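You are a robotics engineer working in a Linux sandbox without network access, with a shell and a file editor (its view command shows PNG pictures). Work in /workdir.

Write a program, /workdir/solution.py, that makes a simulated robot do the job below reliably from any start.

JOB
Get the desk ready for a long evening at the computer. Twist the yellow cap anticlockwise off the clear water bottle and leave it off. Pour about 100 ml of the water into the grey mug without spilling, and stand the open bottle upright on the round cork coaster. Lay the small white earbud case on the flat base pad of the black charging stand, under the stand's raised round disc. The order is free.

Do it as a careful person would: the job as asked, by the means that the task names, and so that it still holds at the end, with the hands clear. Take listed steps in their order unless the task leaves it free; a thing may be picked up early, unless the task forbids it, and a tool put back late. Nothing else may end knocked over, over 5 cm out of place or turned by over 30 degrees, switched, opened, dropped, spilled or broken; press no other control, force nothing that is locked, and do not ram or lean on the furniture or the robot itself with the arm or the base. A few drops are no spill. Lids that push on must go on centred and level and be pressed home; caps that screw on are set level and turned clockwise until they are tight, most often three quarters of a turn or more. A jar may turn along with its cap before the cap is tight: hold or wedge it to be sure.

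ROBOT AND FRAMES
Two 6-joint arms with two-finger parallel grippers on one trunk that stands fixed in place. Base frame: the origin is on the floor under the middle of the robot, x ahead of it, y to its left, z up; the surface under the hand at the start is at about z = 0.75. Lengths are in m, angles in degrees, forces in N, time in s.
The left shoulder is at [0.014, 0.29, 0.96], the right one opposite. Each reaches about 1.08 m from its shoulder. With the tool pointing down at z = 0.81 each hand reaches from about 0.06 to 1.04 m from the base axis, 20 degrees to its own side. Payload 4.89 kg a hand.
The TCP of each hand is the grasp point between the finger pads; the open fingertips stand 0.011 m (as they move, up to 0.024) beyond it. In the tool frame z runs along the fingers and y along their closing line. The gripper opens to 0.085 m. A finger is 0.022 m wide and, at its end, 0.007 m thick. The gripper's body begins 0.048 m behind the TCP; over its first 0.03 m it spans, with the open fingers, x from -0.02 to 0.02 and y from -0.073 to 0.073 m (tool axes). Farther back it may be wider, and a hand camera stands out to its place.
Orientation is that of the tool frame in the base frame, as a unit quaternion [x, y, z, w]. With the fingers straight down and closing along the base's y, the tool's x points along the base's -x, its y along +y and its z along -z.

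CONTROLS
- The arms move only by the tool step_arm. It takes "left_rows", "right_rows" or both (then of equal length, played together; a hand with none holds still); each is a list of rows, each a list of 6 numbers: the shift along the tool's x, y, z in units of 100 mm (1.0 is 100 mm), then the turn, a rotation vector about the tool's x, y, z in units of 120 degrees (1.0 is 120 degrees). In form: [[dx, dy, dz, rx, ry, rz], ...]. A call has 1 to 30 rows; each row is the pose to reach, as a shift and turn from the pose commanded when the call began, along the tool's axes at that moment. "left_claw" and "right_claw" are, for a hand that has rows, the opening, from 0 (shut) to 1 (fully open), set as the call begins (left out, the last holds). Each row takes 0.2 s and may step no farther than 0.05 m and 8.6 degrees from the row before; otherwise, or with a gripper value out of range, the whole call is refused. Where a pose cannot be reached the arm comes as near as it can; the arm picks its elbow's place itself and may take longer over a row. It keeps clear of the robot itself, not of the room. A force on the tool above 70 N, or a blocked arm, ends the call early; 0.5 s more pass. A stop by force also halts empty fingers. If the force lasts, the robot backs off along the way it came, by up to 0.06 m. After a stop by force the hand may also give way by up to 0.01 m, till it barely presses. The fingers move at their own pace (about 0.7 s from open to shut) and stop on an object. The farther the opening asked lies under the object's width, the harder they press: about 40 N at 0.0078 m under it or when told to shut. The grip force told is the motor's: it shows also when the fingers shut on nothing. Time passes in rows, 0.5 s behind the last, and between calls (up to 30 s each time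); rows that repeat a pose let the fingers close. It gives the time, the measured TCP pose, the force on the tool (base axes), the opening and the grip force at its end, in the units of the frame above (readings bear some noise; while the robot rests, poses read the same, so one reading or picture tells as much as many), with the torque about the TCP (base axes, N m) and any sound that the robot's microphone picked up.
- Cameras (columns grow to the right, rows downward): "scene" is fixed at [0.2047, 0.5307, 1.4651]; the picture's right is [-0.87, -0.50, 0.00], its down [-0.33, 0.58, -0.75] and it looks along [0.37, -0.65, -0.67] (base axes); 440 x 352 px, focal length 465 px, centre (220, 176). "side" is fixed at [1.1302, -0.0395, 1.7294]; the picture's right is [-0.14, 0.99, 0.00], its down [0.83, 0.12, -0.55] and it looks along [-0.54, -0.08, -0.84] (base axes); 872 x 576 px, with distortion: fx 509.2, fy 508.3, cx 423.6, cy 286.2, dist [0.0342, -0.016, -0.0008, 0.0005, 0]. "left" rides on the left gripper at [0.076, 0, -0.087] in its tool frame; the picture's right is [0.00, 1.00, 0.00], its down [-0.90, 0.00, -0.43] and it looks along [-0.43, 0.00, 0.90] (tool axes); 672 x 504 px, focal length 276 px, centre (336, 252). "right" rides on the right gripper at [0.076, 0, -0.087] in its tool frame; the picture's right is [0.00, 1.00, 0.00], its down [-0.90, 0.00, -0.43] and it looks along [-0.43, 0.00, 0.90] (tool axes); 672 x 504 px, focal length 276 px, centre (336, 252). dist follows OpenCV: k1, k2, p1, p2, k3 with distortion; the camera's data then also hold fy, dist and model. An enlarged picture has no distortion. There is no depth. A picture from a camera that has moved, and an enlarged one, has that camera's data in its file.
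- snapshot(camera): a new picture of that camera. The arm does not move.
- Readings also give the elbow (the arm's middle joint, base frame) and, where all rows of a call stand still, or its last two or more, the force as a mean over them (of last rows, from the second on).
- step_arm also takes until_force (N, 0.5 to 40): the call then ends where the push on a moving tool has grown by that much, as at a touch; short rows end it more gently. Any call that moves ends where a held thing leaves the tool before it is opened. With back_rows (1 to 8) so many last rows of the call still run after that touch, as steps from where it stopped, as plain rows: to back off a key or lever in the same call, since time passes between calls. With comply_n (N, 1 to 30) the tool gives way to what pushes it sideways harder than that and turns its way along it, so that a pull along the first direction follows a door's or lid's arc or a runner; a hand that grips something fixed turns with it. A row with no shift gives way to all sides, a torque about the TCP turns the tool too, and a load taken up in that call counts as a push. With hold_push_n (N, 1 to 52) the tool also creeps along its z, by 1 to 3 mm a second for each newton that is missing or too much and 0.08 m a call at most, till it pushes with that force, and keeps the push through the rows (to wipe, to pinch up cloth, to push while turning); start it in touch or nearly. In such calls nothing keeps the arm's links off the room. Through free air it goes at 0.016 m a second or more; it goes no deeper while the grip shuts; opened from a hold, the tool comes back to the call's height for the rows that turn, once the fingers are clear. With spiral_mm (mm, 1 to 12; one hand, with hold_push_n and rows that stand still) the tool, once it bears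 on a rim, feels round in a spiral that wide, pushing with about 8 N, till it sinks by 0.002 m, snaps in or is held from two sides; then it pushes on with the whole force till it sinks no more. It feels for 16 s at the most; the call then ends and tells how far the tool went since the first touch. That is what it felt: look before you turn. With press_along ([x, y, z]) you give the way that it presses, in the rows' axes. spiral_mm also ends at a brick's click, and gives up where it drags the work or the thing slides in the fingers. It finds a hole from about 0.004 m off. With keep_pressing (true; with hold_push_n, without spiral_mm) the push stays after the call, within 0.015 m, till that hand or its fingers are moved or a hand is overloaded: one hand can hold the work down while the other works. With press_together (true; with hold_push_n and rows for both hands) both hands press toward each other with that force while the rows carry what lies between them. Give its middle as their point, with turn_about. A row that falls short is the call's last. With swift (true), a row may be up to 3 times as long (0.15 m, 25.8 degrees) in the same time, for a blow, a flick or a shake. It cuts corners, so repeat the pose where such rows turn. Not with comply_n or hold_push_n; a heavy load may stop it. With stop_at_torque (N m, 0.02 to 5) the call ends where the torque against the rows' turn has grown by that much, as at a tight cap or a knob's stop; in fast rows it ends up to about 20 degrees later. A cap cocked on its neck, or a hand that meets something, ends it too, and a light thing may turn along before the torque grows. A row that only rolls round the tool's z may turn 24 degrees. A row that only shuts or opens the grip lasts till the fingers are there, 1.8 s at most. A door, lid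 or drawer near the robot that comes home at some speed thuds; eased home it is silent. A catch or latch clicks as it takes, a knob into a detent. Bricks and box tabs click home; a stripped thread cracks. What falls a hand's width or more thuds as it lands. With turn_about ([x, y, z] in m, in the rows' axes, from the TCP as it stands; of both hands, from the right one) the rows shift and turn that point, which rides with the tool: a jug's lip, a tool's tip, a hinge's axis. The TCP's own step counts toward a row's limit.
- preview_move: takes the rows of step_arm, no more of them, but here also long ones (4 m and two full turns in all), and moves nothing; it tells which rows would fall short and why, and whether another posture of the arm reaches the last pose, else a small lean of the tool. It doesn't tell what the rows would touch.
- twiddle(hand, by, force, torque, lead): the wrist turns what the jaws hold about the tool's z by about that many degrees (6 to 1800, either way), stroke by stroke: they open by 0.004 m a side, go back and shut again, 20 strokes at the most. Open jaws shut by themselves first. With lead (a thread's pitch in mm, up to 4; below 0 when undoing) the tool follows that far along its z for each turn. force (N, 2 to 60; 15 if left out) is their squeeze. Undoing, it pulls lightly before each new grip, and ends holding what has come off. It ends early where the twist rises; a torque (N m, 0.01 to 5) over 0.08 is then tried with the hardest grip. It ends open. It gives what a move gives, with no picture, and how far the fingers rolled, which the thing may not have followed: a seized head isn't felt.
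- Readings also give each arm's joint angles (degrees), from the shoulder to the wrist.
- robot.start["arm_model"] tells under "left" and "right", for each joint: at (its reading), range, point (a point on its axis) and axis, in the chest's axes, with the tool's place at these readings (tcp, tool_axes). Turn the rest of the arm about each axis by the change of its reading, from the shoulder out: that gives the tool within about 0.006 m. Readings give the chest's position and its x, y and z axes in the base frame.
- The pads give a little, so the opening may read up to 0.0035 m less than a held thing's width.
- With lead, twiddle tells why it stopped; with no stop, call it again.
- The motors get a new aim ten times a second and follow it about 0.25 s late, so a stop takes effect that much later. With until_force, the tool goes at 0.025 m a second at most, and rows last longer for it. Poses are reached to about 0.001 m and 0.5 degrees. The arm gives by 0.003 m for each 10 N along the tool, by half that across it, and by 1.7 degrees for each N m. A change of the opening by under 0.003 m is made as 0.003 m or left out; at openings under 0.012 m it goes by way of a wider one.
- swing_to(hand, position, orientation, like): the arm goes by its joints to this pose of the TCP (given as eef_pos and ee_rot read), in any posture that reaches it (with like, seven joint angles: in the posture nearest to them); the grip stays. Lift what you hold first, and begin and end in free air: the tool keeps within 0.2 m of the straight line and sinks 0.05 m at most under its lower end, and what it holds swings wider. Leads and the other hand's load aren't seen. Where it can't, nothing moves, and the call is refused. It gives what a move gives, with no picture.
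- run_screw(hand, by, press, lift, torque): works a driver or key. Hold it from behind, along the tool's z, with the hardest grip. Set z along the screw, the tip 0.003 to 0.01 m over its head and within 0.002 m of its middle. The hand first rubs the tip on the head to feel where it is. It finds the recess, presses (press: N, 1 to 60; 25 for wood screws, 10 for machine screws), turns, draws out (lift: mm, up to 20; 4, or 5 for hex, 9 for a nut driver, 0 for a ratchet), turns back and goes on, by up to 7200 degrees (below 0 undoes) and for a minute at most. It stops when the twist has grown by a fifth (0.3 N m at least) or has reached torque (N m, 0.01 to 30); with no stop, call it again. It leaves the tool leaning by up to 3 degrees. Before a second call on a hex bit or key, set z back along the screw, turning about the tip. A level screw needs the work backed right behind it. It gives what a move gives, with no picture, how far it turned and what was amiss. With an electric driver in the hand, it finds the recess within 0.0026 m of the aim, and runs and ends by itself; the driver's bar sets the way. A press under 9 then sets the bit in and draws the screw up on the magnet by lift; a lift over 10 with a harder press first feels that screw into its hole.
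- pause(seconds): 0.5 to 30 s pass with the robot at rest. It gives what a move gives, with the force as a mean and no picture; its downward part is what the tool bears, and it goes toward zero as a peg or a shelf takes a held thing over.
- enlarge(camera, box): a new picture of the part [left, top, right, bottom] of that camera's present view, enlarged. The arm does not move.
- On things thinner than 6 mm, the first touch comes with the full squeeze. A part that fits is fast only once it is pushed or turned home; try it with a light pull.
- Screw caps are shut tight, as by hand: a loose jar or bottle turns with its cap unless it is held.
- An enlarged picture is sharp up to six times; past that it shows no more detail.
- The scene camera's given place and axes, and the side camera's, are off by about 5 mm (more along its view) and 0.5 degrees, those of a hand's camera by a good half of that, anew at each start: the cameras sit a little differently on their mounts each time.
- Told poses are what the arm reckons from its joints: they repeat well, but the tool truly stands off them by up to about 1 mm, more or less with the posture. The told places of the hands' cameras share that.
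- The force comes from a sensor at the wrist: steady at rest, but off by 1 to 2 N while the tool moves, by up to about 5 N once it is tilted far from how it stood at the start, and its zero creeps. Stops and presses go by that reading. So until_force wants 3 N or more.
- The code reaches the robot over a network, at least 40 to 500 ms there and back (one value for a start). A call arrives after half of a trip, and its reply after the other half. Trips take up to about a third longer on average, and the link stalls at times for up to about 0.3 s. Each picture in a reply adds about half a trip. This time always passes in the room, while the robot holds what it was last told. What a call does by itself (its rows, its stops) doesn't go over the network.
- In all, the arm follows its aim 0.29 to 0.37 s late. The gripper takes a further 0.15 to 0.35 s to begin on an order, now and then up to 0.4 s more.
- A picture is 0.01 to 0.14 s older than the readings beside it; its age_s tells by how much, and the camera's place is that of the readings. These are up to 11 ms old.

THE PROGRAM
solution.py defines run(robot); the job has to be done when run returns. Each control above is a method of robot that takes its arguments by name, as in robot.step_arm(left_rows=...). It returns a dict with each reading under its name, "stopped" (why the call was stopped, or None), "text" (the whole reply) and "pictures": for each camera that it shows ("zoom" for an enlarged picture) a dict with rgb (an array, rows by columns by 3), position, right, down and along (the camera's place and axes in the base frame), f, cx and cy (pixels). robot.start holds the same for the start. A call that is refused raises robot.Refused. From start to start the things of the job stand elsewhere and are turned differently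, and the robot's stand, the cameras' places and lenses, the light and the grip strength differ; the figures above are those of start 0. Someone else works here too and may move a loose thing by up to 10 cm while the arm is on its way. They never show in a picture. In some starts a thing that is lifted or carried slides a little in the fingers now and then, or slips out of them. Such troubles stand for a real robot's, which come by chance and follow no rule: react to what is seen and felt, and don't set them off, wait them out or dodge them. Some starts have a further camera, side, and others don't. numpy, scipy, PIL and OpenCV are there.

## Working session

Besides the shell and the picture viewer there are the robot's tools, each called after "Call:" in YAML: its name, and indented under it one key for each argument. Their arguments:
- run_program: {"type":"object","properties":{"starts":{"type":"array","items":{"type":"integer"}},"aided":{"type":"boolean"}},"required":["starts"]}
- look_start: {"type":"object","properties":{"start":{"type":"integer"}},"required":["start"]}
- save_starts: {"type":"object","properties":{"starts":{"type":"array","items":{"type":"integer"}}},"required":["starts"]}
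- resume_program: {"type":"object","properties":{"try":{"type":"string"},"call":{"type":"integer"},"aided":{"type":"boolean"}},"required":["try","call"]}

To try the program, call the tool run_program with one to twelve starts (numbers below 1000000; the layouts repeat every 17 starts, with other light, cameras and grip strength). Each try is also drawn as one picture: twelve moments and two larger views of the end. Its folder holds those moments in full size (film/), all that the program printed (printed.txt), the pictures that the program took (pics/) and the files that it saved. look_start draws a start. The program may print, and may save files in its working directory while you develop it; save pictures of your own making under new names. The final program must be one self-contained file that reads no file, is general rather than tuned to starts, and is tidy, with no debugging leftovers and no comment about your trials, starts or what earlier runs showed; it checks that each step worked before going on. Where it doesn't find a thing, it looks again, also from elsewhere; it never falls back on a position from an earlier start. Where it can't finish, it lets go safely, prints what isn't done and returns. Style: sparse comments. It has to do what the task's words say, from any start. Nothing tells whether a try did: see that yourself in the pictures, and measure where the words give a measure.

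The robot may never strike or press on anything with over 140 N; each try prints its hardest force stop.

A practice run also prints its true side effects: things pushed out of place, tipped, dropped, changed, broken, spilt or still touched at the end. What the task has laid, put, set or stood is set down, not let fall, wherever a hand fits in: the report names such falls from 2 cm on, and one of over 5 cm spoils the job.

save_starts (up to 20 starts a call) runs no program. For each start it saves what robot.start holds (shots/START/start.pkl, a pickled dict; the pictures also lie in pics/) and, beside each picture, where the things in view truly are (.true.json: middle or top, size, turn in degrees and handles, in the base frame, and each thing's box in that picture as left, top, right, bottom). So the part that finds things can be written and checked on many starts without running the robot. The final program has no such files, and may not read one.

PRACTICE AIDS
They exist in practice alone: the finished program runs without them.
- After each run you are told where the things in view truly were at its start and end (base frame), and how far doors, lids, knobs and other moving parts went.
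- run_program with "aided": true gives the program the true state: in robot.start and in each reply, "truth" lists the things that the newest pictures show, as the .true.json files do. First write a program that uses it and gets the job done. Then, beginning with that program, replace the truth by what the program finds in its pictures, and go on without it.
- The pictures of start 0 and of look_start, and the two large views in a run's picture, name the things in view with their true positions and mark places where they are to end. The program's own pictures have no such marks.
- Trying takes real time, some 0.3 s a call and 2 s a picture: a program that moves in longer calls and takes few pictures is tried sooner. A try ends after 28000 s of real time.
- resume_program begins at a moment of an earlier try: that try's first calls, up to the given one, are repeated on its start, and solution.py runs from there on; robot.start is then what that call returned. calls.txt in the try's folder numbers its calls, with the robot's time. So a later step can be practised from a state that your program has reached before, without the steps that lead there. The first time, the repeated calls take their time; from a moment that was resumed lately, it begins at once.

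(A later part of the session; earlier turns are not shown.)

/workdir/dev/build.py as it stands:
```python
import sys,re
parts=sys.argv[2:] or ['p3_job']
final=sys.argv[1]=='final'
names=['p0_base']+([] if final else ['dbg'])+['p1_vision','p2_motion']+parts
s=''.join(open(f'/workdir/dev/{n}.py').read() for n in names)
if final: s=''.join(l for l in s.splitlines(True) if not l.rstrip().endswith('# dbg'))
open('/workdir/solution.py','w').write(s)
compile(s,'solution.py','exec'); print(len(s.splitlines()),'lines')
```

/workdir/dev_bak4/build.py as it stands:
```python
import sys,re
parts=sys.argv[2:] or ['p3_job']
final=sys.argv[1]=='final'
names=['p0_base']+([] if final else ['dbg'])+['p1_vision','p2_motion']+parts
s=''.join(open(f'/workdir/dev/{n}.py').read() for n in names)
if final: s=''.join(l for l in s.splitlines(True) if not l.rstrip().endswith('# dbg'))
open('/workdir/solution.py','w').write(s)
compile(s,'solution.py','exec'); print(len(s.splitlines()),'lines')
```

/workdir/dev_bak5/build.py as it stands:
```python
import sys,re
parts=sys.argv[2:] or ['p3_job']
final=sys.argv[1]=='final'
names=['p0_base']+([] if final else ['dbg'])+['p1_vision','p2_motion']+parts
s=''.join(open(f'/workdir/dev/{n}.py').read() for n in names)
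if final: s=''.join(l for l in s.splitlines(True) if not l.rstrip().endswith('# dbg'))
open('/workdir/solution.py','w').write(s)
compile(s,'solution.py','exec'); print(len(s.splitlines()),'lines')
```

```bash
cd /workdir && cat dev/p0_base.py dev/p1_vision.py
```

```text
"""Open the water bottle, pour 100 ml into the mug, stand the bottle on the coaster
and lay the earbud case on the charging stand.

The left hand holds the bottle. The right hand does the rest, and its camera does the looking.
"""
import math
from contextlib import suppress
from itertools import product, zip_longest

import cv2
import numpy as np
from scipy.optimize import least_squares
from scipy.spatial.distance import cdist
from scipy.spatial.transform import Rotation

DESK = 0.75
UP = np.array([0.0, 0.0, 1.0])

# Sizes of the things; heights count from their feet.
BOTTLE_R, BOTTLE_H, NECK_R, RING_H = 0.032, 0.213, 0.012, 0.2005
CAP_R, CAP_H, CAP_TOP = 0.016, 0.013, 0.216
MUG_R, MUG_H, MUG_FLOOR, MUG_BORE = 0.039, 0.095, 0.006, (0.0335, 0.0355)
COASTER_R, COASTER_H = 0.05, 0.006
CASE_L, CASE_W, CASE_H, SEAM_DEPTHS = 0.058, 0.044, 0.026, (0.0087, 0.0157)
PAD_H = 0.017
# The stand's white watch charger, from the middle of the pad, with x towards the stem.
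PUCK, PUCK_R = np.array([0.013, -0.0415, 0.0826]), 0.014


class Stuck(Exception):
    pass


# ---------------------------------------------------------------- geometry

def unit(v):
    return np.asarray(v, float) / np.linalg.norm(v)


def heading(deg):
    a = np.radians(deg)
    return np.stack([np.cos(a), np.sin(a), 0 * a], -1)


def bearing(v):
    return math.degrees(math.atan2(v[1], v[0]))


def wrap(deg, period=360):
    return (deg + period / 2) % period - period / 2


def spin(deg):
    return np.column_stack([heading(deg), heading(deg + 90), UP])


def at(xy, height=0.0):
    return np.array([xy[0], xy[1], DESK + height])


def apart(a, b):
    return math.hypot(a[0] - b[0], a[1] - b[1])


def aim(yaw, dip, roll=0.0):
    """Tool axes with the fingers along yaw, dip degrees below level; at roll 0 the camera is on top."""
    z = heading(yaw) * math.cos(math.radians(dip)) - UP * math.sin(math.radians(dip))
    y = heading(yaw - 90)
    return np.column_stack([np.cross(y, z), y, z]) @ spin(roll)


def rounded(length, width, corner, n):
    """Points and outward normals round a rectangle with round corners."""
    a = np.linspace(0, 90, 8)
    signs = ((1, 1), (-1, 1), (-1, -1), (1, -1))
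    edge = np.vstack([heading(a + 90 * k) * corner + [sx * (length / 2 - corner), sy * (width / 2 - corner), 0]
                      for k, (sx, sy) in enumerate(signs)])
    normal = np.vstack([heading(a + 90 * k) for k in range(4)])
    edge, normal = np.vstack([edge, edge[:1]]), np.vstack([normal, normal[:1]])
    s = np.r_[0, np.cumsum(np.linalg.norm(np.diff(edge, axis=0), axis=1) + 1e-9)]
    t = np.linspace(0, s[-1], n, endpoint=False)
    return tuple(np.column_stack([np.interp(t, s, c) for c in part.T]) for part in (edge, normal))


def circle(radius, n):
    normal = heading(np.arange(n) * 360 / n)
    return normal * radius, normal


# ---------------------------------------------------------------- pictures

EYE = np.array([0.076, 0.0, -0.087])
EYE_AXES = np.array([[0, 1, 0], [-0.9017, 0, -0.4323], [-0.4323, 0, 0.9017]]).T
FRAME, FOCAL = (672, 504), 275.8
# The hand's own fingers and body in its camera's picture.
OWN_HAND = np.array([[0, 385], [140, 350], [195, 288], [255, 288], [245, 370], [245, 430], [427, 430],
                     [427, 370], [417, 288], [477, 288], [532, 350], [672, 385], [672, 504], [0, 504]])


class View:
    def __init__(self, picture, mount=np.zeros(6), tint=np.ones(3)):
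        axes = np.column_stack([picture[k] for k in ('right', 'down', 'along')])
        self.eye = picture['position'] + axes @ mount[:3]
        self.axes = axes @ Rotation.from_rotvec(mount[3:]).as_matrix()
        self.f = picture['f']
        self.centre = np.array([picture['cx'], picture['cy']]) - 0.5
        self.rgb = picture['rgb'].astype(np.float32) / tint.astype(np.float32)
        self.seen = np.ones(self.rgb.shape[:2], np.float32)
        hand = (OWN_HAND - np.array(FRAME) / 2) * self.f / FOCAL + self.centre
        cv2.fillPoly(self.seen, [hand.astype(np.int32)], 0)
        self.channels = {}

    def pixel(self, points):
        c = (np.asarray(points) - self.eye) @ self.axes
        return c[..., :2] / np.maximum(c[..., 2:], 1e-3) * self.f + self.centre

    def ray(self, pixels):
        u = (np.asarray(pixels) - self.centre) / self.f
        return np.concatenate([u, np.ones_like(u[..., :1])], -1) @ self.axes.T

    def channel(self, name):
        if name not in self.channels:
            r, g, b = cv2.split(cv2.GaussianBlur(self.rgb, (0, 0), 0.7) + 8)
            top, low = np.maximum(np.maximum(r, g), b), np.minimum(np.minimum(r, g), b)
            hue = (g - b) / np.maximum(r - b, 4)
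            self.channels[name] = {
                'light': lambda: np.log((r + g + b) / 3),
                'white': lambda: np.clip(2 * low - top, 0, 255) / 128,
                'yellow': lambda: np.clip((np.minimum(r, g) - b) / top * 3 - 0.4, 0, 1) * np.clip(hue * 8 - 4.9, 0, 1),
                'cork': lambda: np.clip((r - b) / 70, 0, 1),
                'blue': lambda: np.log(b / r),
            }[name]().astype(np.float32)
        return self.channels[name]

    def read(self, image, pixels):
        """Values of an image at rows by columns of pixels; NaN where they are not seen."""
        image = self.channel(image) if isinstance(image, str) else image
        u = pixels.astype(np.float32)
        values = cv2.remap(image, u, None, cv2.INTER_LINEAR)
        values[cv2.remap(self.seen, u, None, cv2.INTER_LINEAR) < 0.99] = np.nan
        return values

    def sample(self, image, points):
        return self.read(image, self.pixel(points))


def grid(x0, x1, y0, y1, step, height=0.0):
    x, y = np.meshgrid(np.arange(x0, x1, step), np.arange(y0, y1, step), indexing='ij')
    return np.stack([x, y, np.full_like(x, DESK + height)], -1)


def desk_tint(pictures):
    """Colour cast of the camera, taking the dark desk top as grey."""
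    points = grid(0.5, 0.9, -0.4, 0.3, 0.005)
    views = [View(p) for p in pictures]
    colours = np.vstack([v.sample(v.rgb, points).reshape(-1, 3) for v in views])
    colours = colours[np.isfinite(colours[:, 0]) & (colours.min(1) > 20)]
    return np.median(colours / colours.mean(1, keepdims=True), axis=0)


def calibrate(pictures):
    """How the hand's camera sits on its mount, from features seen in several pictures."""
    sift = cv2.SIFT_create(contrastThreshold=0.012)
    found = []
    for p in pictures:
        grey = (np.sqrt(cv2.cvtColor(p['rgb'], cv2.COLOR_RGB2GRAY) / 255) * 255).astype(np.uint8)
        points, codes = sift.detectAndCompute(grey, View(p).seen.astype(np.uint8))
        found.append((np.array([k.pt for k in points]) - 0.25, codes))
    pairs = []
    for i in range(len(pictures)):
        for j in range(i):
            if min(len(found[i][0]), len(found[j][0])) < 2:
                continue
            matches = cv2.BFMatcher().knnMatch(found[i][1], found[j][1], k=2)
            good = [(m.queryIdx, m.trainIdx) for m, n in matches if m.distance < 0.8 * n.distance]
            if good:
                a, b = np.array(good).T
                pairs.append((i, j, found[i][0][a], found[j][0][b]))
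    bare = [dict(p, rgb=p['rgb'][:1, :1]) for p in pictures]

    def meet(mount):
        views = [View(p, mount) for p in bare]
        gaps, heights = [], []
        for i, j, a, b in pairs:
            ra, rb, base = views[i].ray(a), views[j].ray(b), views[j].eye - views[i].eye
            n = np.cross(ra, rb)
            nn = (n * n).sum(1) + 1e-12
            gaps.append(n @ base / np.sqrt(nn))
            heights.append(views[i].eye[2] + ra[:, 2] * (np.cross(base, rb) * n).sum(1) / nn - DESK)
        return np.concatenate(gaps), np.concatenate(heights)

    mount = np.zeros(6)
    if not pairs:
        return mount
    spread = np.array([0.003, 0.003, 0.006] + [math.radians(0.3)] * 3)
    for gate, level in ((0.012, None), (0.003, None), (0.002, 0.006), (0.002, 0.003)):
        gaps, heights = meet(mount)
        use = (np.abs(gaps) < gate) & (heights > -0.03) & (heights < 0.25)
        if use.sum() < 40:
            return np.zeros(6)
        flat = np.zeros_like(use)
        if level:
            tries = np.arange(-0.022, 0.022, 0.0005)
            top = max(tries, key=lambda h: (use & (np.abs(heights - h) < 0.0015)).sum())
            flat = use & (np.abs(heights - top) < level)

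        def misfit(x):
            gaps, heights = meet(x * spread)
            # The camera's height shows only against the desk top; till then it is held.
            return np.r_[gaps[use] / 0.0008, heights[flat] / 0.002, x, 0 if level else 1000 * EYE_AXES[2] @ x[:3]]

        mount = least_squares(misfit, mount / spread, loss='soft_l1', diff_step=1e-3, x_scale=1.0).x * spread
    return mount


def search(view, channel, outline, height, inside, outside, area, yaws, step, hidden):
    """Places (score, x, y, yaw) where the channel falls across the outline, at all but a few hidden points."""
    points = grid(*area, step, height)
    flat = view.sample(channel, points)
    rows, cols = flat.shape
    pad = int((np.abs(outline[0]).max() * 1.5 + outside) / step) + 2
    flat = np.pad(flat, pad, constant_values=np.nan)

    def moved(offset):
        i, j = pad + np.round(offset[:2] / step).astype(int)
        return flat[i:i + rows, j:j + cols]

    scores = []
    for yaw in yaws:
        edge, normal = (part @ spin(yaw).T for part in outline)
        steps = np.nan_to_num([moved(p - inside * n) - moved(p + outside * n) for p, n in zip(edge, normal)])
        scores.append(np.sort(steps, axis=0)[hidden:hidden + 6].mean(0))
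    best, turn = np.max(scores, axis=0), np.argmax(scores, axis=0)
    places = []
    for _ in range(3):
        i, j = np.unravel_index(best.argmax(), best.shape)
        places.append((best[i, j], *points[i, j, :2], yaws[turn[i, j]]))
        best[np.linalg.norm(points - points[i, j], axis=-1) < 0.03] = -1
    return places


def fit_edges(view, parts, place, span=0.005, turns=False):
    """Refines a place (x, y, yaw). Each part is (channel, points, outward directions, tangents).

    Returns the place and the share of the points that lie on an edge falling outwards."""
    points, outward, tangent = (np.vstack([part[k] for part in parts]) for k in (1, 2, 3))
    owner = np.concatenate([[k] * len(part[1]) for k, part in enumerate(parts)])
    scale = view.f / np.linalg.norm(at(place, points[:, 2].mean()) - view.eye)
    x = np.r_[place, 0.0]
    free = np.array([1, 1, turns, 1], bool)

    def pixels(x, shift=0):
        return view.pixel((points + outward * x[3] + shift) @ spin(x[2]).T + at(x))

    for width in (span, span / 2, span / 3):
        here = pixels(x)
        normal = (pixels(x, tangent * 1e-4) - here)[:, ::-1] * [1, -1]
        normal /= np.linalg.norm(normal, axis=1, keepdims=True) + 1e-12
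        normal *= np.sign(((pixels(x, outward * 1e-4) - here) * normal).sum(1, keepdims=True))
        offsets = np.linspace(-1, 1, 41) * max(width * scale, 2.5)
        lines = here[:, None] + offsets[None, :, None] * normal[:, None]
        values = np.zeros(lines.shape[:2], np.float32)
        for k, part in enumerate(parts):
            values[owner == k] = view.read(part[0], lines[owner == k])
        fall = np.nan_to_num(values[:, :-4] - values[:, 4:])
        target = lines[np.arange(len(lines)), fall.argmax(1) + 2]
        strong = fall.max(1) > 0.012
        if strong.sum() < 8:
            return np.asarray(place, float), 0.0

        def misfit(change):
            y = x.copy()
            y[free] += change
            return np.r_[(((pixels(y) - target) * normal).sum(1) / scale)[strong], y[3]] * 1000

        fit = least_squares(misfit, np.zeros(free.sum()), loss='cauchy', f_scale=0.6,
                            x_scale=np.array([0.001, 0.001, 1, 0.001])[free])
        x[free] += fit.x
    close = (np.abs(fit.fun[:-1]) < max(1.0, 700 / scale)).sum() / len(points)
    return x[:3], close if abs(x[3]) < 0.003 else 0.0


def level_part(channel, outline, height):
    return channel, outline[0] + height * UP, outline[1], np.cross(UP, outline[1])


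# channel, outline, height, inner and outer margin, least contrast
LOOKS = {
    'bottle': ('yellow', lambda n: circle(CAP_R, n), CAP_TOP - 0.004, 0.006, 0.014, 0.3),
    'neck': ('yellow', lambda n: circle(CAP_R, n), RING_H, 0.001, 0.006, 0.1),
    'mug': ('light', lambda n: circle(MUG_R - 0.0005, n), MUG_H - 0.001, 0.002, 0.005, 0.15),
    'coaster': ('cork', lambda n: circle(COASTER_R, n), COASTER_H - 0.001, 0.006, 0.006, 0.3),
    'case': ('white', lambda n: rounded(CASE_L - 0.001, CASE_W - 0.001, 0.012, n), CASE_H - 0.003, 0.005, 0.009, 0.4),
    'case on edge': ('white', lambda n: rounded(CASE_L - 0.001, CASE_H, 0.005, n), CASE_W - 0.012, 0.005, 0.009, 0.4),
    'puck': ('white', lambda n: circle(PUCK_R, n), PAD_H + PUCK[2], 0.009, 0.012, 0.4),
}
STANCES = ('case', 'case on edge')
WORK_AREA = (0.34, 1.14, -0.7, 0.6)


def spot(view, name, near=None, radius=0.15):
    """Candidates (score, x, y, yaw) for a thing in one view, the best first."""
    channel, outline, height, inside, outside, least = LOOKS[name]
    area = WORK_AREA if near is None else (near[0] - radius, near[0] + radius, near[1] - radius, near[1] + radius)
    yaws = range(-90, 90, 15) if name in STANCES else (0,)
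    places = search(view, channel, outline(16), height, inside, outside, area, yaws,
                    0.002 if near is None else 0.0015, 6 if name == 'coaster' else 2)
    return [p for p in places if p[0] > least]


def candidates(views, name):
    """Places (x, y, yaw, score) where views agree on a thing, the likeliest first."""
    found = np.array([p for view in views for p in spot(view, name)]).reshape(-1, 4)
    places = []
    while len(found):
        close = cdist(found[:, 1:3], found[:, 1:3]) < 0.015
        chosen = close[(close @ found[:, 0]).argmax()]
        group, found = found[chosen], found[~chosen]
        places.append(np.r_[np.median(group[:, 1:3], axis=0), group[group[:, 0].argmax(), 3], group[:, 0].sum()])
    return places


def measure(view, name, near, radius):
    """The exact place (x, y, yaw) of a thing in a close view, or None."""
    channel, outline, height = LOOKS[name][:3]
    edge, normal = outline(64)
    for _, *place in spot(view, name, near, radius) + [(0, *near[:2], 0)] * (name == 'neck'):
        if name == 'bottle':
            # On the camera's side, the cap's outline is its lower edge.
            height = np.where(normal @ (view.eye - at(place)) > 0, RING_H - 0.0025, CAP_TOP - 0.0015)[:, None]
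        place, share = fit_edges(view, [level_part(channel, (edge, normal), height)], place,
                                 0.008 if name == 'bottle' else 0.005, name in STANCES)
        if name == 'mug' and np.mean(view.sample('cork', [at(place, height) + circle(0.008, 12)[0]]) > 0.6) > 0.5:
            continue
        if name in STANCES and not case_shows(view, place, name):
            continue
        if name == 'case on edge' and lid_side(view, place) is None:
            continue
        if share > (0.4 if name == 'coaster' else 0.55):
            return place
    return None


def case_shows(view, place, stance):
    """Whether the case's top shows at this place: white, and crossed by no sharp edge."""
    edge, normal = rounded(CASE_L, CASE_W, 0.012, 100)
    if stance == 'case':
        top = np.array([(edge - 0.006 * normal) * k + CASE_H * UP for k in (1, 0.5)])
    else:
        top = np.array([np.linspace([-0.018, y, CASE_W], [0.018, y, CASE_W], 28) for y in (-0.008, 0.008)])
    turned = spin(place[2]).T
    light, white = (np.nan_to_num(view.sample(name, at(place, -0.001) + top @ turned)) for name in ('light', 'white'))
    desk = np.nanmedian(np.r_[view.sample('white', [at(place) + (edge + 0.025 * normal) @ turned])[0], 0.4])
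    return np.abs(light[:, 2:] - light[:, :-2]).max() < 0.4 and np.median(white) > desk + 0.35


def lid_comes_first(view, edge, across, along):
    """Whether the thin lid lies between this edge of the case and its dark seam; None if no seam shows."""
    steps = np.arange(-0.006, 0.027, 0.00025)
    points = edge + steps[:, None, None] * across + np.linspace(-0.009, 0.009, 11)[:, None] * along
    light = np.median(np.nan_to_num(view.sample('light', points)), axis=1).astype(np.float32)
    offsets = steps - steps[np.argmax(light[6:54] - light[:48]) + 3]
    dips = cv2.morphologyEx(light[:, None], cv2.MORPH_BLACKHAT, np.ones((21, 1), np.uint8))[:, 0]
    dips[(offsets < 0.006) | (offsets > 0.02)] = 0
    log('seam', offsets[dips.argmax()], dips.max())  # dbg
    seam = offsets[dips.argmax()]
    return bool(seam < CASE_H / 2) if dips.max() > 0.25 and np.abs(seam - SEAM_DEPTHS).min() < 0.002 else None


def lid_side(view, place):
    """The bearing that the lid of a case on its edge faces; None if unclear."""
    far = place[2] + math.copysign(90, heading(place[2] + 90) @ (at(place) - view.eye))
    edge = at(place, CASE_W - 0.002) + heading(far) * CASE_H / 2
    first = lid_comes_first(view, edge, -heading(far), heading(place[2]))
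    return None if first is None else far + 180 * (not first)


def lid_is_down(view, foot, yaw):
    """For a case lying flat with the middle of its underside at foot; None if it doesn't show so."""
    near = yaw + math.copysign(90, heading(yaw + 90) @ (view.eye - foot))
    return lid_comes_first(view, foot + 0.002 * UP + heading(near) * (CASE_W / 2 - 0.001), UP, heading(yaw))


def pale_body(view, near, height, gap=1):
    """The middle of a pale body of about the case's size, or None. Dark gaps under so many millimetres are bridged."""
    points = grid(near[0] - 0.095, near[0] + 0.095, near[1] - 0.09, near[1] + 0.09, 0.001, height)
    light = view.sample('light', points)
    pale = (np.nan_to_num(light) > np.nanpercentile(light, [50, 98]).mean()).astype(np.uint8)
    for step, size in ((cv2.MORPH_CLOSE, gap), (cv2.MORPH_OPEN, 13)):
        pale = cv2.morphologyEx(pale, step, np.ones((size, size), np.uint8))
    count, labels = cv2.connectedComponents(pale)
    for k in range(1, count):
        body = labels == k
        if 0.9 < body.sum() * 1e-6 / (CASE_L * CASE_W) < 2 and np.median(light[body]) > np.nanmedian(light) + 0.5:
            return points[body].mean(0)
    return None


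def cap_is_on(view, bottle):
    top = at(bottle, CAP_TOP - 0.002) + [circle(r, 12)[0] for r in (0.002, 0.004, 0.006)]
    log('cap top', np.nanmedian(view.sample('yellow', top)))  # dbg
    return np.nanmedian(view.sample('yellow', top)) > 0.5


def ring_in_hand(view, position, axes):
    """Where the yellow ring on the bottle's neck is in the left tool's frame; None if it doesn't show."""
    middles = np.array(list(product(np.arange(0.055, 0.13, 0.001), [0], np.arange(-0.06, 0.06, 0.001))))
    across = np.cross(middles, [0, 1, 0]) / np.linalg.norm(middles, axis=1, keepdims=True)
    rim = np.stack([c * across + [0, s, 0] for c, s, _ in circle(1, 24)[0]], 1)
    on, outside, inside = (np.nan_to_num(view.sample('yellow', position + (middles[:, None] + r * rim) @ axes.T))
                           for r in (0.015, 0.023, 0.003))
    score = (on - outside - inside).mean(1)
    log('ring', middles[score.argmax()], score.max())  # dbg
    return middles[score > 0.9 * score.max()].mean(0) if score.max() > 0.25 else None


def puck_part(middle):
    facing = aim(180, -30)
    ring, out = (part @ facing.T for part in circle(PUCK_R, 28))
    return 'white', ring + middle + PAD_H * UP, out, np.cross(facing[:, 2], out)


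def stand_parts():
    edge, normal = rounded(0.093, 0.111, 0.02, 140)
    front = normal[:, 0] < -0.45
    stem = np.linspace([0.04, 0, PAD_H + 0.004], [0.04, 0, PAD_H + 0.05], 10)
    side = np.tile([0.0, 1, 0], (10, 1))
    return [level_part('light', (edge[front] + [0.0135, 0, 0], normal[front]), PAD_H - 0.001), puck_part(PUCK),
            ('light', np.vstack([stem + 0.0042 * side, stem - 0.0042 * side]), np.vstack([-side, side]),
             np.tile(UP, (20, 1)))]


def measure_stand(view, near):
    """The pad's place (x, y, yaw): its white puck gives a first fix, the base's black front the turn."""
    parts = stand_parts()
    _, edge, normal, _ = parts[0]
    stem = np.linspace([0.04, 0, PAD_H + 0.008], [0.04, 0, PAD_H + 0.05], 12)
    dark = np.vstack([edge - 0.007 * UP, stem])
    light = np.vstack([edge - 0.005 * normal, stem + [0, 0.009, 0]])

    def contrast(place):
        values = view.sample('light', np.array([light, dark]) @ spin(place[2]).T + at(place))
        return np.clip(np.nan_to_num(values[0] - values[1]), -1, 0.7).mean()

    for _, *puck in spot(view, 'puck', near):
        puck, roundness = fit_edges(view, [puck_part(PUCK * UP)], puck, 0.015)
        place = max((np.r_[(at(puck) - spin(yaw) @ PUCK)[:2], yaw] for yaw in range(-60, 61, 2)), key=contrast)
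        fitted, share = fit_edges(view, parts, place, turns=True)
        log('stand', roundness, contrast(place), share, place, fitted)  # dbg
        if roundness > 0.6 and contrast(place) > 0.35 and share > 0.65:
            return fitted
    return None


def handle_bearing(views, mug):
    """Direction of the mug's handle: a pale bar beside the rim in every view. None if unclear."""
    yaws = np.arange(0, 360, 3)
    radii = np.linspace(0.046, 0.068, 8)
    height = np.interp(radii, [0.046, 0.056, 0.068], [0.078, 0.077, 0.067])
    bar = at(mug) + heading(yaws)[:, None] * radii[:, None] + height[:, None] * UP
    side = heading(yaws + 90)[:, None] * 0.013
    scores = []
    for view in views:
        middle, left, right = (view.sample('light', bar + k * side) for k in (0, 1, -1))
        scores.append(np.clip(np.nan_to_num(middle - np.maximum(left, right)), -0.1, 0.3).mean(1))
    score = np.mean(scores, axis=0)
    best = yaws[score.argmax()]
    rival = score[np.abs(wrap(yaws - best)) > 25].max()
    return float(best) if score.max() > max(rival, 0) + 0.04 else None


MAP_AREA, MAP_STEP = (0.3, 1.15, -0.75, 0.7), 0.004


def on_map(image, x, y):
    i, j = (np.clip(np.round((v - low) / MAP_STEP).astype(int), 0, size - 1)
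            for v, low, size in zip((x, y), MAP_AREA[::2], image.shape))
    return image[i, j]


def bareness(view):
    """1 where a picture shows plain dark desk top, 0 elsewhere."""
    light = view.channel('light')
    smooth = cv2.GaussianBlur(light, (0, 0), 1.0)
    edges = cv2.morphologyEx(smooth, cv2.MORPH_GRADIENT, np.ones((3, 3), np.uint8))
    usual = np.nanmedian(view.sample('light', grid(0.5, 0.9, -0.4, 0.3, 0.01)))
    around = cv2.medianBlur(np.clip(light * 40, 0, 255).astype(np.uint8), 61) / 40
    rgb = cv2.GaussianBlur(view.rgb, (0, 0), 1.2)
    colour = np.ptp(rgb, axis=2) / (rgb.max(2) + 20)
    plain = (edges < 0.2) & (colour < 0.12) & (np.abs(smooth - around) < 0.4) & (np.abs(around - usual - 0.15) < 0.65)
    return large_parts(cv2.morphologyEx(plain.astype(np.uint8), cv2.MORPH_OPEN, np.ones((3, 3), np.uint8)), 4000)


def large_parts(mask, least):
    _, labels, stats, _ = cv2.connectedComponentsWithStats(mask.astype(np.uint8), connectivity=4)
    return ((stats[labels, cv2.CC_STAT_AREA] >= least) & (labels > 0)).astype(np.float32)


def clutter_map(views):
    """Cells of the desk that most views don't show as bare, and the x of the desk's front edge."""
    cells = grid(*MAP_AREA, MAP_STEP, 0.003)
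    bare = np.array([view.sample(bareness(view), cells) for view in views])
    taken = (bare > 0.5).sum(0) <= 0.35 * np.isfinite(bare).sum(0)
    front = int(np.argmax(taken.mean(1) < 0.4))
    taken[:front + 2] = False
    return large_parts(taken, 12) > 0, cells[front, 0, 0]


def water_wall(view, mug):
    """Heights on the mug's far inner wall, and its blueness there."""
    heights = np.arange(-0.004, 0.075, 0.00025)
    radii = np.interp(heights, [MUG_FLOOR, MUG_H], MUG_BORE)
    around = heading(bearing(at(mug) - view.eye) + np.linspace(-40, 40, 41))
    wall = at(mug) + around * radii[:, None, None] + heights[:, None, None] * UP
    sight = view.eye - wall
    mouth = wall + sight * ((MUG_H - heights)[:, None] / sight[..., 2])[..., None] - at(mug, MUG_H)
    blue = np.where(np.linalg.norm(mouth, axis=-1) < MUG_BORE[1] - 0.001, view.sample('blue', wall), np.nan)
    return heights, blue


def water_in(view, mug):
    """Millilitres in the mug, from the line where the bluish water meets the cream wall; None if unclear."""
    heights, blue = water_wall(view, mug)
    rows = np.isfinite(blue).sum(1) > 10
    # Tea stains are narrow brown lines; the closing wipes them out.
    filled = np.nan_to_num(blue, nan=-9).astype(np.float32)
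    clean = cv2.morphologyEx(filled, cv2.MORPH_CLOSE, np.ones((25, 1), np.uint8))
    heights, blue = heights[rows], np.nanmedian(np.where(np.isfinite(blue), clean, np.nan)[rows], axis=1)
    if len(blue) < 100:
        return None
    band = np.convolve(blue, np.ones(10) / 10, 'valid')
    fall = band[:-12] - band[12:]
    if fall.max() < 0.02:
        return None
    depth = max(heights[fall.argmax() + 10] - MUG_FLOOR, 0)
    return math.pi * np.interp(depth / 2, [0, MUG_H - MUG_FLOOR], MUG_BORE) ** 2 * depth * 1e6
```

```bash
cd /workdir && cat dev/p2_motion.py; cat dev/e15.py; cat dev/dbg.py; cat tmp/t31.py; ls runs | tail -50
```

```text
# ---------------------------------------------------------------- keeping clear

class Desk:
    """Where things stand. Bodies are tested against them as rows of spheres (x, y, z, radius)."""
    SIZES = {'bottle': (BOTTLE_R + 0.002, CAP_TOP), 'cap': (CAP_R + 0.002, CAP_H), 'mug': (MUG_R + 0.001, MUG_H),
             'coaster': (COASTER_R, COASTER_H), 'case': (0.034, CASE_H)}

    def __init__(self):
        self.places = {}
        self.handle = None
        self.clutter, self.front, self.layers = None, None, []

    def set_clutter(self, clutter):
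        """Takes things lying about to be no higher than they are wide, but for the lamp's broad foot on the left."""
        def wide(cells, grown):
            small, large = (cv2.getStructuringElement(cv2.MORPH_ELLIPSE, (n, n)) for n in (cells, grown))
            return cv2.dilate(cv2.erode(clutter.astype(np.uint8), small), large) & clutter

        left = grid(*MAP_AREA, MAP_STEP)[..., 1] > 0.2
        layers = ((0.013, wide(1, 1)), (0.026, wide(5, 9)), (0.042, wide(9, 17)), (0.42, wide(31, 11) & left))
        self.clutter = clutter
        self.layers = [(height, cv2.distanceTransform(1 - cells, cv2.DIST_L2, 5) * MAP_STEP - MAP_STEP / 2)
                       for height, cells in layers]

    def claim(self, name):
        """Takes a known thing's footprint out of the clutter."""
        place = self.places[name]
        u, v, _ = np.moveaxis(np.abs((grid(*MAP_AREA, MAP_STEP) - at(place)) @ spin(place[2])), -1, 0)
        if name == 'case':
            own = (u < CASE_L / 2 + 0.009) & (v < CASE_W / 2 + 0.009)
        else:
            own = np.hypot(u, v) < {'bottle': 0.05, 'coaster': 0.065}.get(name, 0.095)
        self.set_clutter(large_parts(self.clutter & ~own, 12) > 0)

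    def ground(self, place):
        return COASTER_H * ('coaster' in self.places and apart(place, self.places['coaster']) < COASTER_R)

    def posts(self, skip):
        posts = [(*p[:2], *self.SIZES[name]) for name, p in self.places.items() if name not in (*skip, 'stand')]
        if 'stand' in self.places and 'stand' not in skip:
            stand = self.places['stand']
            posts += [(*(at(stand) + spin(stand[2]) @ [0.013, y, 0])[:2], 0.048, 0.165) for y in (-0.03, 0, 0.03)]
        if 'mug' in self.places and 'mug' not in skip:
            mug = at(self.places['mug'])
            if self.handle is None:
                posts.append((*mug[:2], 0.078, 0.084))
            else:
                posts += [(*(mug + r * heading(self.handle))[:2], 0.013, h) for r, h in ((0.05, 0.085), (0.066, 0.08))]
        return posts

    def room(self, spheres, skip=()):
        x, y, height, radius = (spheres - [0, 0, DESK, 0]).reshape(-1, 4).T
        gaps = [np.hypot(np.maximum(x - 0.16, 0), np.maximum(height - 0.05, 0))]
        if 'top' not in skip:
            gaps.append(height)
        if 'stand' in self.places and 'stand' not in skip:
            gaps.append(self.places['stand'][0] - x)
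        for px, py, r, h in self.posts(skip):
            gaps.append(np.hypot(np.maximum(np.hypot(x - px, y - py) - r, 0), np.maximum(height - h, 0)))
        if 'clutter' not in skip:
            for h, distance in self.layers:
                gaps.append(np.hypot(on_map(distance, x, y), np.maximum(height - h, 0)))
        return (np.min(gaps, axis=0) - radius).reshape(spheres.shape[:-1])

    def free_spots(self, near, keep_off=()):
        """Places on the bare desk top, roomy and near ones first."""
        spots = grid(*WORK_AREA, 0.02).reshape(-1, 3)
        room = self.room(np.c_[spots, np.zeros(len(spots))], ('top',))
        room = np.minimum(room, spots[:, 0] - self.front - 0.02)
        for name, distance in keep_off:
            if name in self.places:
                room = np.minimum(room, np.linalg.norm(spots - at(self.places[name]), axis=1) - distance)
        score = np.minimum(room, 0.07) - 0.12 * np.linalg.norm(spots - at(near), axis=1)
        return [spots[k] for k in np.argsort(-score) if room[k] > 0.035]


def gripper_spheres(width):
    tip = np.interp(width, [0.03, 0.058, 0.085], [0.0235, 0.02, 0.014])
    y = width / 2
    span = min(y + 0.04, 0.075)
    finger = [(x, y + 0.0035, tip - z, 0.004) for x in (-0.007, 0.007) for z in (0.004, 0.012, 0.02, 0.03)]
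    finger += [(0, y + 0.012, -0.022, 0.014), (0, span - 0.019, -0.042, 0.019), (0, span - 0.021, -0.065, 0.022),
               (0, 0.02, -0.07, 0.022), (0, 0.03, -0.095, 0.03)]
    body = [(0.083, 0, -0.095, 0.018), (0.055, 0, -0.1, 0.018), (-0.04, 0, -0.098, 0.024),
            (0, 0, -0.12, 0.04), (0, 0, -0.15, 0.043), (0, 0, -0.18, 0.043), (0, 0, -0.21, 0.045)]
    return np.vstack([finger, np.array(finger) * [1, -1, 1, 1], body])


def bottle_spheres(ring):
    """The bottle with its neck ring at this place of the left tool's frame, and room under its foot for a slide."""
    sizes = [(h, 0.032) for h in (0.032, 0.055, 0.08, 0.105, 0.125)] + [(0.155, 0.025), (0.18, 0.018), (0.2, 0.017)]
    foot = [(h, y, z, 0.008) for y, z, _ in circle(0.025, 8)[0] for h in (-0.017, -0.004, 0.008)]
    spheres = np.array([(h, 0, 0, r) for h, r in sizes] + foot)
    axes = np.array([unit(ring), [0, 1, 0], np.cross(unit(ring), [0, 1, 0])])
    return np.c_[(spheres[:, :3] - [RING_H, 0, 0]) @ axes + ring, spheres[:, 3]]


# ---------------------------------------------------------------- arms
# A pose is (x, y, z, yaw, dip, roll), the angles as aim() takes them.

UPPER, FORE, OFFSET, WRIST, HAND = 0.425, 0.392, 0.134, 0.1, 0.242
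SHOULDER = np.array([0.06, -0.42, 0.96])
LIMITS = np.array([[-150, 150], [-80, 105], [14, 155], [-60, 265], [-150, 150], [-176, 176]])
OPEN = 0.085
NO_LOAD = np.zeros((0, 4))


def reach(position, axes, flip):
    """Joint angles and link spheres of the right arm at a tool pose; None where it is out of reach."""
    z = axes[:, 2]
    centre = position - HAND * z - SHOULDER
    radius = math.hypot(*centre[:2])
    if radius <= OFFSET:
        return None
    pan = bearing(centre) - math.degrees(math.asin(OFFSET / radius))
    out, side = heading(pan), heading(pan + 90)
    bend = flip * math.acos(np.clip(z @ side, -1, 1))
    pitch = math.atan2(-flip * z @ out, -flip * z[2])
    link = out * math.cos(pitch) - UP * math.sin(pitch)
    far, high = (centre - WRIST * link) @ out, (centre - WRIST * link)[2]
    cosine = (far ** 2 + high ** 2 - UPPER ** 2 - FORE ** 2) / (2 * UPPER * FORE)
    if abs(cosine) > 1:
        return None
    elbow = math.acos(cosine)
    lift = math.atan2(far, high) - math.atan2(FORE * math.sin(elbow), UPPER + FORE * cosine)
    roll = math.atan2(axes[:, 1] @ link, -axes[:, 0] @ link)
    joints = np.r_[pan, np.degrees([lift, elbow, lift + elbow - pitch, bend, roll])]
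    joints[3] = wrap(joints[3] - 104) + 104
    if (joints < LIMITS[:, 0]).any() or (joints > LIMITS[:, 1]).any():
        return None
    knee, wrist = UPPER * (out * math.sin(lift) + UP * math.cos(lift)), out * far + UP * high
    points = np.vstack([np.linspace(0, knee, 5) + 0.138 * side, np.linspace(knee, wrist, 8),
                        wrist + np.outer([-0.02, 0.02, 0.05, 0.085, 0.125], side),
                        centre - np.outer([0.125, 0.07, 0.035, 0], link), centre - 0.02 * z])
    return joints, np.c_[points + SHOULDER, [0.065] * 6 + [0.05] * 7 + [0.06] * 3 + [0.05] * 7]


def line(corners, step=0.025, turn=7.0):
    """Poses along straight lines through the corners, without the first."""
    poses = []
    for a, b in zip(corners, corners[1:]):
        count = math.ceil(max(np.linalg.norm((b - a)[:3]) / step, np.abs((b - a)[3:]).sum() / turn) - 1e-6)
        poses += [a + (b - a) * (k + 1) / count for k in range(count)]
    return poses or [corners[-1]]


def shifted(pose, shift):
    return pose + np.r_[shift, 0, 0, 0]


class Arm:
    def __init__(self, robot, desk, side):
        self.robot, self.desk, self.side = robot, desk, side
        self.mirror = np.array([1, -1 if side == 'left' else 1, 1])
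        self.flip, self.load, self.other = 1, NO_LOAD, None
        self.note(robot.start)
        yaw = wrap(bearing(self.axes[:, 1]) - 90)
        self.pose = np.r_[self.position, (yaw - 180, 90, 0) if side == 'left' else (yaw, 90, 180)]

    def note(self, reply):
        self.position = np.array(reply[self.side + '_eef_pos'])
        self.axes = Rotation.from_quat(reply[self.side + '_ee_rot']).as_matrix()
        self.width = reply[self.side + '_width']
        self.force = np.array(reply[self.side + '_contact_force'])  # dbg
        self.angles = reply[self.side + '_joint angles']
        return reply

    def tilted(self):
        """The measured angle between the tool's x and the vertical."""
        return math.degrees(math.atan2(math.hypot(*self.axes[:2, 0]), self.axes[2, 0]))

    def radial(self, point):
        return bearing(np.asarray(point)[:2] - (SHOULDER * self.mirror)[:2])

    def solve(self, pose, flip=None):
        return reach(pose[:3] * self.mirror, aim(*pose[3:]) * np.outer(self.mirror, self.mirror), flip or self.flip)

    def bodies(self, poses, width=None, load=None):
        """The arm's spheres at each pose; None if one is out of reach."""
        hand = np.vstack([gripper_spheres(width or self.width), self.load if load is None else load])
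        bodies = []
        for pose in poses:
            solved = self.solve(pose)
            if solved is None:
                return None
            bodies.append(np.vstack([np.c_[hand[:, :3] @ aim(*pose[3:]).T + pose[:3], hand[:, 3]],
                                     solved[1] * np.r_[self.mirror, 1]]))
        return np.array(bodies)

    def room(self, poses, skip=(), width=None, load=None, avoid=()):
        """Clearance at each pose from the things, the other arm and the spheres to avoid."""
        bodies = self.bodies(poses, width, load)
        if bodies is None:
            return np.full(len(poses), -1.0)
        room = self.desk.room(bodies, skip)
        for spheres in (*avoid, None if 'arm' in skip else self.other.bodies([self.other.pose])):
            if spheres is not None:
                room = np.minimum(room, between(bodies, spheres) - 0.01)
        return room.min(1)

    def route(self, goal, skip=(), margin=0.02):
        """The lowest and straightest clear way to the goal, as corners; None if there is none."""
        start = self.pose
        if self.room([goal], skip)[0] <= 0:
            return None
        aside = heading(bearing(goal - start) + 90)
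        climb = 6 if len(self.load) else 2
        ways = [(0, [start, goal]), (math.inf, [start, np.r_[goal[:2], start[2], goal[3:]], goal])]
        for lift in (0, 0.015, 0.03, 0.05, 0.07, 0.1, 0.14, 0.19, 0.25, 0.32, 0.4):
            a, b = (np.r_[p[:2], max(start[2], goal[2]) + lift, p[3:]] for p in (start, goal))
            for swerve in (0, 0.05, -0.05, 0.1, -0.1, 0.17, -0.17):
                ways.append((climb * lift + abs(swerve), [start, a, shifted((a + b) / 2, swerve * aside), b, goal]))
        for _, corners in sorted(ways, key=lambda way: way[0]):
            poses = np.array([start] + line(corners))
            room = self.room(poses, skip)
            need = [room[k] + 0.15 * np.linalg.norm((poses - poses[k])[:, :3], axis=1) for k in (0, -1)]
            if room.min() > -0.5 and (room > np.minimum(np.minimum(*need), margin) - 0.001).all():
                return corners
        return None

    def travel(self, goal, skip=(), margin=0.02, step=0.035):
        corners = self.route(goal, skip, margin)
        if corners is None:
            raise Stuck(f'no clear way for the {self.side} hand')
        self.follow(line(corners, step))

    def move(self, goal, step=0.02):
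        self.follow(line([self.pose, goal], step))

    def follow(self, poses, **options):
        """Goes through the poses. With until_force, tells whether something was touched."""
        for k in range(0, len(poses), 29):
            part = poses[k:k + 29]
            rows = [np.r_[self.axes.T @ (p[:3] - self.position) * 10,
                          Rotation.from_matrix(self.axes.T @ aim(*p[3:])).as_rotvec(degrees=True) / 120].tolist()
                    for p in part + part[-1:]]
            reply = self.note(self.robot.step_arm(**{self.side + '_rows': rows}, **options))
            misses = [np.linalg.norm(p[:3] - self.position) + 0.05 * np.linalg.norm(aim(*p[3:]) - self.axes)
                      for p in [self.pose] + part]
            if reply['stopped'] or misses[-1] > 0.01:
                self.pose = np.r_[self.position, ([self.pose] + part)[int(np.argmin(misses))][3:]]
                log('stopped', self.side, reply['stopped'], self.pose, part[-1], self.force, self.width)  # dbg
                if options and 'force' in (reply['stopped'] or ''):
                    return True
                raise Stuck(f"the {self.side} hand stopped: {reply['stopped'] or 'it fell short'}")
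            self.pose = part[-1]
        return False

    def feel(self, goal, force=4.0, step=0.002):
        """Moves gently to the goal; true if a touch, felt twice at the same place, ends the move."""
        last = None
        for _ in range(6):
            if not self.follow(line([self.pose, goal], step), until_force=force):
                return False
            if last is not None and np.linalg.norm(self.position - last) < 0.0015:
                break
            last = self.position
        return True

    def grip(self, width):
        order = {self.side + '_rows': [[0.0] * 6], self.side + '_claw': min(width / OPEN, 1.0)}
        self.note(self.robot.step_arm(**order))
        return self.width

    def rest(self, seconds):
        self.note(self.robot.pause(seconds=seconds))

    def swing(self, goal, flip):
        joints = self.solve(goal, flip)[0].tolist()
        self.note(self.robot.swing_to(hand=self.side, position=goal[:3].tolist(), like=joints[:2] + [0.0] + joints[2:],
                                      orientation=Rotation.from_matrix(aim(*goal[3:])).as_quat().tolist()))
        self.pose, self.flip = goal, 1 if self.angles[5] > 0 else -1


def between(these, those):
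    """For each of these spheres, the gap to the nearest of those."""
    a, b = these.reshape(-1, 4), those.reshape(-1, 4)
    return ((cdist(a[:, :3], b[:, :3]) - b[:, 3]).min(1) - a[:, 3]).reshape(these.shape[:-1])


def state(job, tag):
    T = job.robot.snapshot(camera='right').get('truth') or []
    T = T['things'] if isinstance(T, dict) else T
    b = [t for t in T if t['name'] == 'earbud case']; l = [t for t in T if t['name'] == 'earbud case lid']
    side = l and round(float((np.array(l[0]['pivot']) - job.right.position) @ heading(job.right.pose[3])), 3)
    log('T', tag, 'tcp', round(job.right.position[2] - DESK, 3), 'tilt', b and b[0].get('tilt', 0), 'z', b and b[0]['foot_top_z'] if b and 'foot_top_z' in b[0] else b and b[0]['centre'][2], 'lid', l and l[0]['now'], 'hinge', side, round(job.robot.pause(seconds=0.5)['time_s']))


def run(robot):
    job = Job(robot); arm = job.right
    job.look_round()
    orig, high = job.pick_case, [0]

    def pick(pose, opening):
        return orig(shifted(pose, high[0] * UP) if pose[4] == CASE_DIP else pose, opening)
    job.pick_case = pick
    for k in range(8):
        try:
            high[0] = (0.016, 0.0195)[k // 2 % 2]
            job.take_case()
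            arm.move(shifted(arm.pose, 0.035 * UP), 0.03)
            state(job, f'{k} hang')
            STROKES[:] = [0, -1, 1] if k >= 4 else [0]
            job.fold_case_down()
            state(job, f'{k} fold')
            job.pinch_case_shut()
            state(job, f'{k} pinch')
            case = job.find('case')
            if job.eye.look == 'case':
                pose = np.r_[at(case, CASE_GRIP_H), arm.radial(case) + wrap(case[2] + 90 - arm.radial(case) - 90, 180) + 90, 90, 180]
                pose[3] = min(max(pose[3], arm.radial(case) + 0), arm.radial(case) + 180)
                if pose[3] - arm.radial(case) > 150: pose[3] -= 180; turn = 180
                else: turn = -180
                if abs(pose[3] + turn - arm.radial(case)) > 170: turn = np.sign(turn) * 160
                if orig(pose, CASE_L + 0.016):
                    end = pose + [0, 0, 0, turn, 0, 0]
                    arm.move(shifted(end, 0.02 * UP)); job.put_down(end, 'case'); arm.move(shifted(end, 0.1 * UP))
        except job.troubles as e:
            log('T trouble', k, e); print('trouble', k, e)
            if 'not found' in str(e): return
            job.recover(job.free_right_hand)


np.set_printoptions(precision=4, suppress=True, linewidth=200)
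LOG = open('log.txt', 'a')
def log(*a):
    print(*[round(x, 4) if isinstance(x, float) else x for x in a], file=LOG, flush=True)
import sys,warnings; sys.path.insert(0,'/workdir/tmp'); warnings.simplefilter('ignore')
from t6 import *
import os
def last(R):
    pics=[load(f) for f in sorted(glob.glob(R+'/pics/*_right.png'))[:6]]
    m,t=calibrate(pics),desk_tint(pics[1:])
    for f in sorted(glob.glob(R+'/pics/*zoom.png'))[::-1]:
        p=load(f); b=View(dict(p,rgb=p['rgb'][:1,:1]),m); h,w=p['rgb'].shape[:2]
        d=b.ray(np.array([w/2,h/2])); near=b.eye+d*(DESK+MUG_H-b.eye[2])/d[2]
        if not 25<np.degrees(np.arccos(-d[2]/np.linalg.norm(d)))<40: continue
        v=View(p,m,t); g=measure(v,'mug',near,0.02)
        if g is not None and water_in(v,g): return strip(v,g)
rows=[]
for R in sorted(glob.glob(f'/workdir/runs/{sys.argv[1]}_start*')):
    s=last(R)
    if s is None: print('none',R); continue
    cv2.putText(s,R.split('start')[1],(280,385),0,0.8,(0,120,0),2)
    e=cv2.imread(sorted(glob.glob(R+'/film/*.png'))[-1]); rows.append(cv2.resize(s[:470],(300,392)))
while len(rows)%6: rows.append(rows[0]*0)
cv2.imwrite('/workdir/tmp/a.png',np.vstack([np.hstack(rows[i:i+6]) for i in range(0,len(rows),6)]))
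cv2.imwrite('/workdir/tmp/b.png',mont([sorted(glob.glob(R+'/film/*.png'))[-1] for R in sorted(glob.glob(f'/workdir/runs/{sys.argv[1]}_start*'))],4,440,[R.split('start')[1] for R in sorted(glob.glob(f'/workdir/runs/{sys.argv[1]}_start*'))]))
021_start78
022_start68
022_start70
022_start72
022_start78
023_start100
023_start101
023_start89
023_start90
023_start91
023_start92
023_start93
023_start95
023_start96
023_start97
023_start98
023_start99
024_start102
024_start103
024_start104
024_start105
024_start106
024_start107
024_start108
024_start109
024_start110
024_start111
024_start112
024_start113
025_start113
026_start113
027_start113
028_start113
029_start114
029_start115
029_start116
029_start117
029_start118
029_start119
029_start120
029_start121
029_start122
029_start123
029_start124
029_start125
030_start119
031_start0
031_start10
031_start12
031_start6
```

```bash
cd /workdir && sed -i '/STROKES\[:\]/d' dev/e15.py && python3 dev/build.py dev p3_job e15 && for s in 0 6 10 12; do echo == $s; grep -E '^(T |fold|stroke|open case|pinched)' runs/031_start$s/log.txt | head -12; done; cat tmp/t6.py; cat tmp/m.py
```

```text
1595 lines
== 0
T 0 hang tcp 0.095 tilt 54 z [0.774, 0.82] lid 54.8 hinge -0.02 102
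stroke [0. 0. 0.] [0.0003 0.0008 0.0607] [-1.  -0.1 -2. ]
fold [  0.6     -0.16     0.7745  25.71    50.     180.    ] [-0.0003 -0.0005  0.0449]
T 0 fold tcp 0.169 tilt 0 z [0.75, 0.766] lid 67.9 hinge -0.043 116
T 0 pinch tcp 0.276 tilt 0 z [0.75, 0.766] lid 67.9 hinge -0.071 122
T trouble 1 the case could not be picked up
T trouble 2 the case could not be picked up
T trouble 3 the case could not be picked up
T trouble 4 the case could not be picked up
T trouble 5 the case could not be picked up
T trouble 6 the case could not be picked up
T trouble 7 the case could not be picked up
== 6
T 0 hang tcp 0.095 tilt 53 z [0.775, 0.82] lid 53.3 hinge -0.018 70
stroke [0. 0. 0.] [-0.0003 -0.0001  0.0612] [-0.1  1.3 -0.5]
fold [  0.56    -0.12     0.7745  30.9638  50.     180.    ] [0.0001 0.0001 0.0451]
T 0 fold tcp 0.17 tilt 0 z [0.75, 0.766] lid 59.1 hinge -0.037 83
T 0 pinch tcp 0.276 tilt 0 z [0.75, 0.766] lid 59.1 hinge -0.065 87
T trouble 1 the case could not be picked up
T trouble 2 the case could not be picked up
T trouble 3 the case was not found
== 10
T 0 hang tcp 0.095 tilt 54 z [0.775, 0.82] lid 54.2 hinge 0.025 56
stroke [0. 0. 0.] [0.0002 0.0002 0.0604] [ 1.4  0.5 -0.4]
fold [  0.58    -0.24     0.7745  19.0935  50.     180.    ] [0.0009 0.0002 0.0455]
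T 0 fold tcp 0.17 tilt 0 z [0.75, 0.766] lid 66.6 hinge 0.048 69
T 0 pinch tcp 0.276 tilt 0 z [0.75, 0.766] lid 66.6 hinge 0.02 74
T trouble 1 the case could not be picked up
T trouble 2 the case could not be picked up
T trouble 3 the case could not be picked up
T trouble 4 the case could not be picked up
T trouble 5 the case could not be picked up
T trouble 6 the case could not be picked up
T trouble 7 the case could not be picked up
== 12
T 0 hang tcp 0.095 tilt 54 z [0.774, 0.819] lid 54.2 hinge 0.026 78
stroke [0. 0. 0.] [0.0005 0.0004 0.0607] [ 1.1  1.7 -0.4]
fold [  0.58    -0.1      0.7745  31.6075  50.     180.    ] [ 0.0005 -0.      0.045 ]
T 0 fold tcp 0.17 tilt 0 z [0.75, 0.766] lid 53.8 hinge 0.051 89
open case [ 0.6058 -0.0848  0.776 ] [  0.5805  -0.1    121.6075]
pinched 0.0236
T 0 pinch tcp 0.124 tilt 0 z [0.75, 0.766] lid 68.7 hinge -0.002 106
T trouble 1 the case could not be picked up
T trouble 2 the case could not be picked up
T trouble 3 the case could not be picked up
T trouble 4 the case could not be picked up
T trouble 5 the case could not be picked up
import sys; sys.path.insert(0,'/workdir/tmp')
from t2 import *
import re
def calib(R):
    l=open(R+'/log.txt').read(); m=re.search(r'mount \[(.*?)\] \[(.*?)\]',l)
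    return np.array(m[1].split(),float),np.array(m[2].split(),float)
def mugviews(R):
    m,t=calib(R); l=open(R+'/log.txt').read(); near=np.array(re.findall(r'glance mug \[(.*?)\]',l)[-1].split(),float); out=[]
    for f in sorted(glob.glob(R+'/pics/*zoom.png')):
        p=load(f); d=at(near,MUG_H)-p['position']; sl=np.degrees(np.arccos(-d[2]/np.linalg.norm(d)))
        if not 25<sl<40 or np.linalg.norm(d)>0.4 or np.abs(View(dict(p,rgb=p['rgb'][:1,:1])).pixel(at(near,MUG_H))-[336,252]).max()>120: continue
        v=View(p,m,t); g=measure(v,'mug',near,0.06)
        if g is not None: out.append((f,v,g))
    return out
def strip(v,g):
    u=v.pixel(at(g,MUG_H)).astype(int); r=int(0.043*v.f/np.linalg.norm(at(g,MUG_H)-v.eye))
    im=cv2.resize(np.clip(v.rgb,0,255).astype(np.uint8)[max(u[1]-r,0):u[1]+r,u[0]-r:u[0]+r,::-1],(360,360))
    h,b=water_wall(v,g); pr=np.nanmedian(b,axis=1)
    pl=np.full((200,360,3),255,np.uint8)
    for z in np.arange(0,0.07,0.01): x=int((z+0.004)/0.079*360); cv2.line(pl,(x,0),(x,200),(200,200,200))
    ok=np.isfinite(pr); pts=np.c_[(h[ok]+0.004)/0.079*360,100-(pr[ok]-np.nanmedian(pr))*600].astype(np.int32); cv2.polylines(pl,[pts],False,(255,0,0))
    cv2.putText(pl,str(water_in(v,g))[:5],(5,20),0,0.7,(0,0,255),2)
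    return np.vstack([im,pl])
if __name__=='__main__':
    import warnings; warnings.simplefilter('ignore')
    n=int(sys.argv[1]); rows=[]
    for R in sys.argv[2:]:
        M=mugviews('/workdir/runs/'+R); rows+=[strip(v,g) for f,v,g in M[-n:]]
    while len(rows)%5: rows.append(rows[0]*0)
    cv2.imwrite('/workdir/tmp/a.png',np.vstack([np.hstack(rows[i:i+5]) for i in range(0,len(rows),5)]))
import sys;sys.path.insert(0,'/workdir/tmp')
from mont import *
import os
out,cols,w=sys.argv[1],int(sys.argv[2]),int(sys.argv[3])
fs=sys.argv[4:]
cv2.imwrite(out,mont(fs,cols,w,[os.path.basename(f)[:-4] for f in fs]))
```

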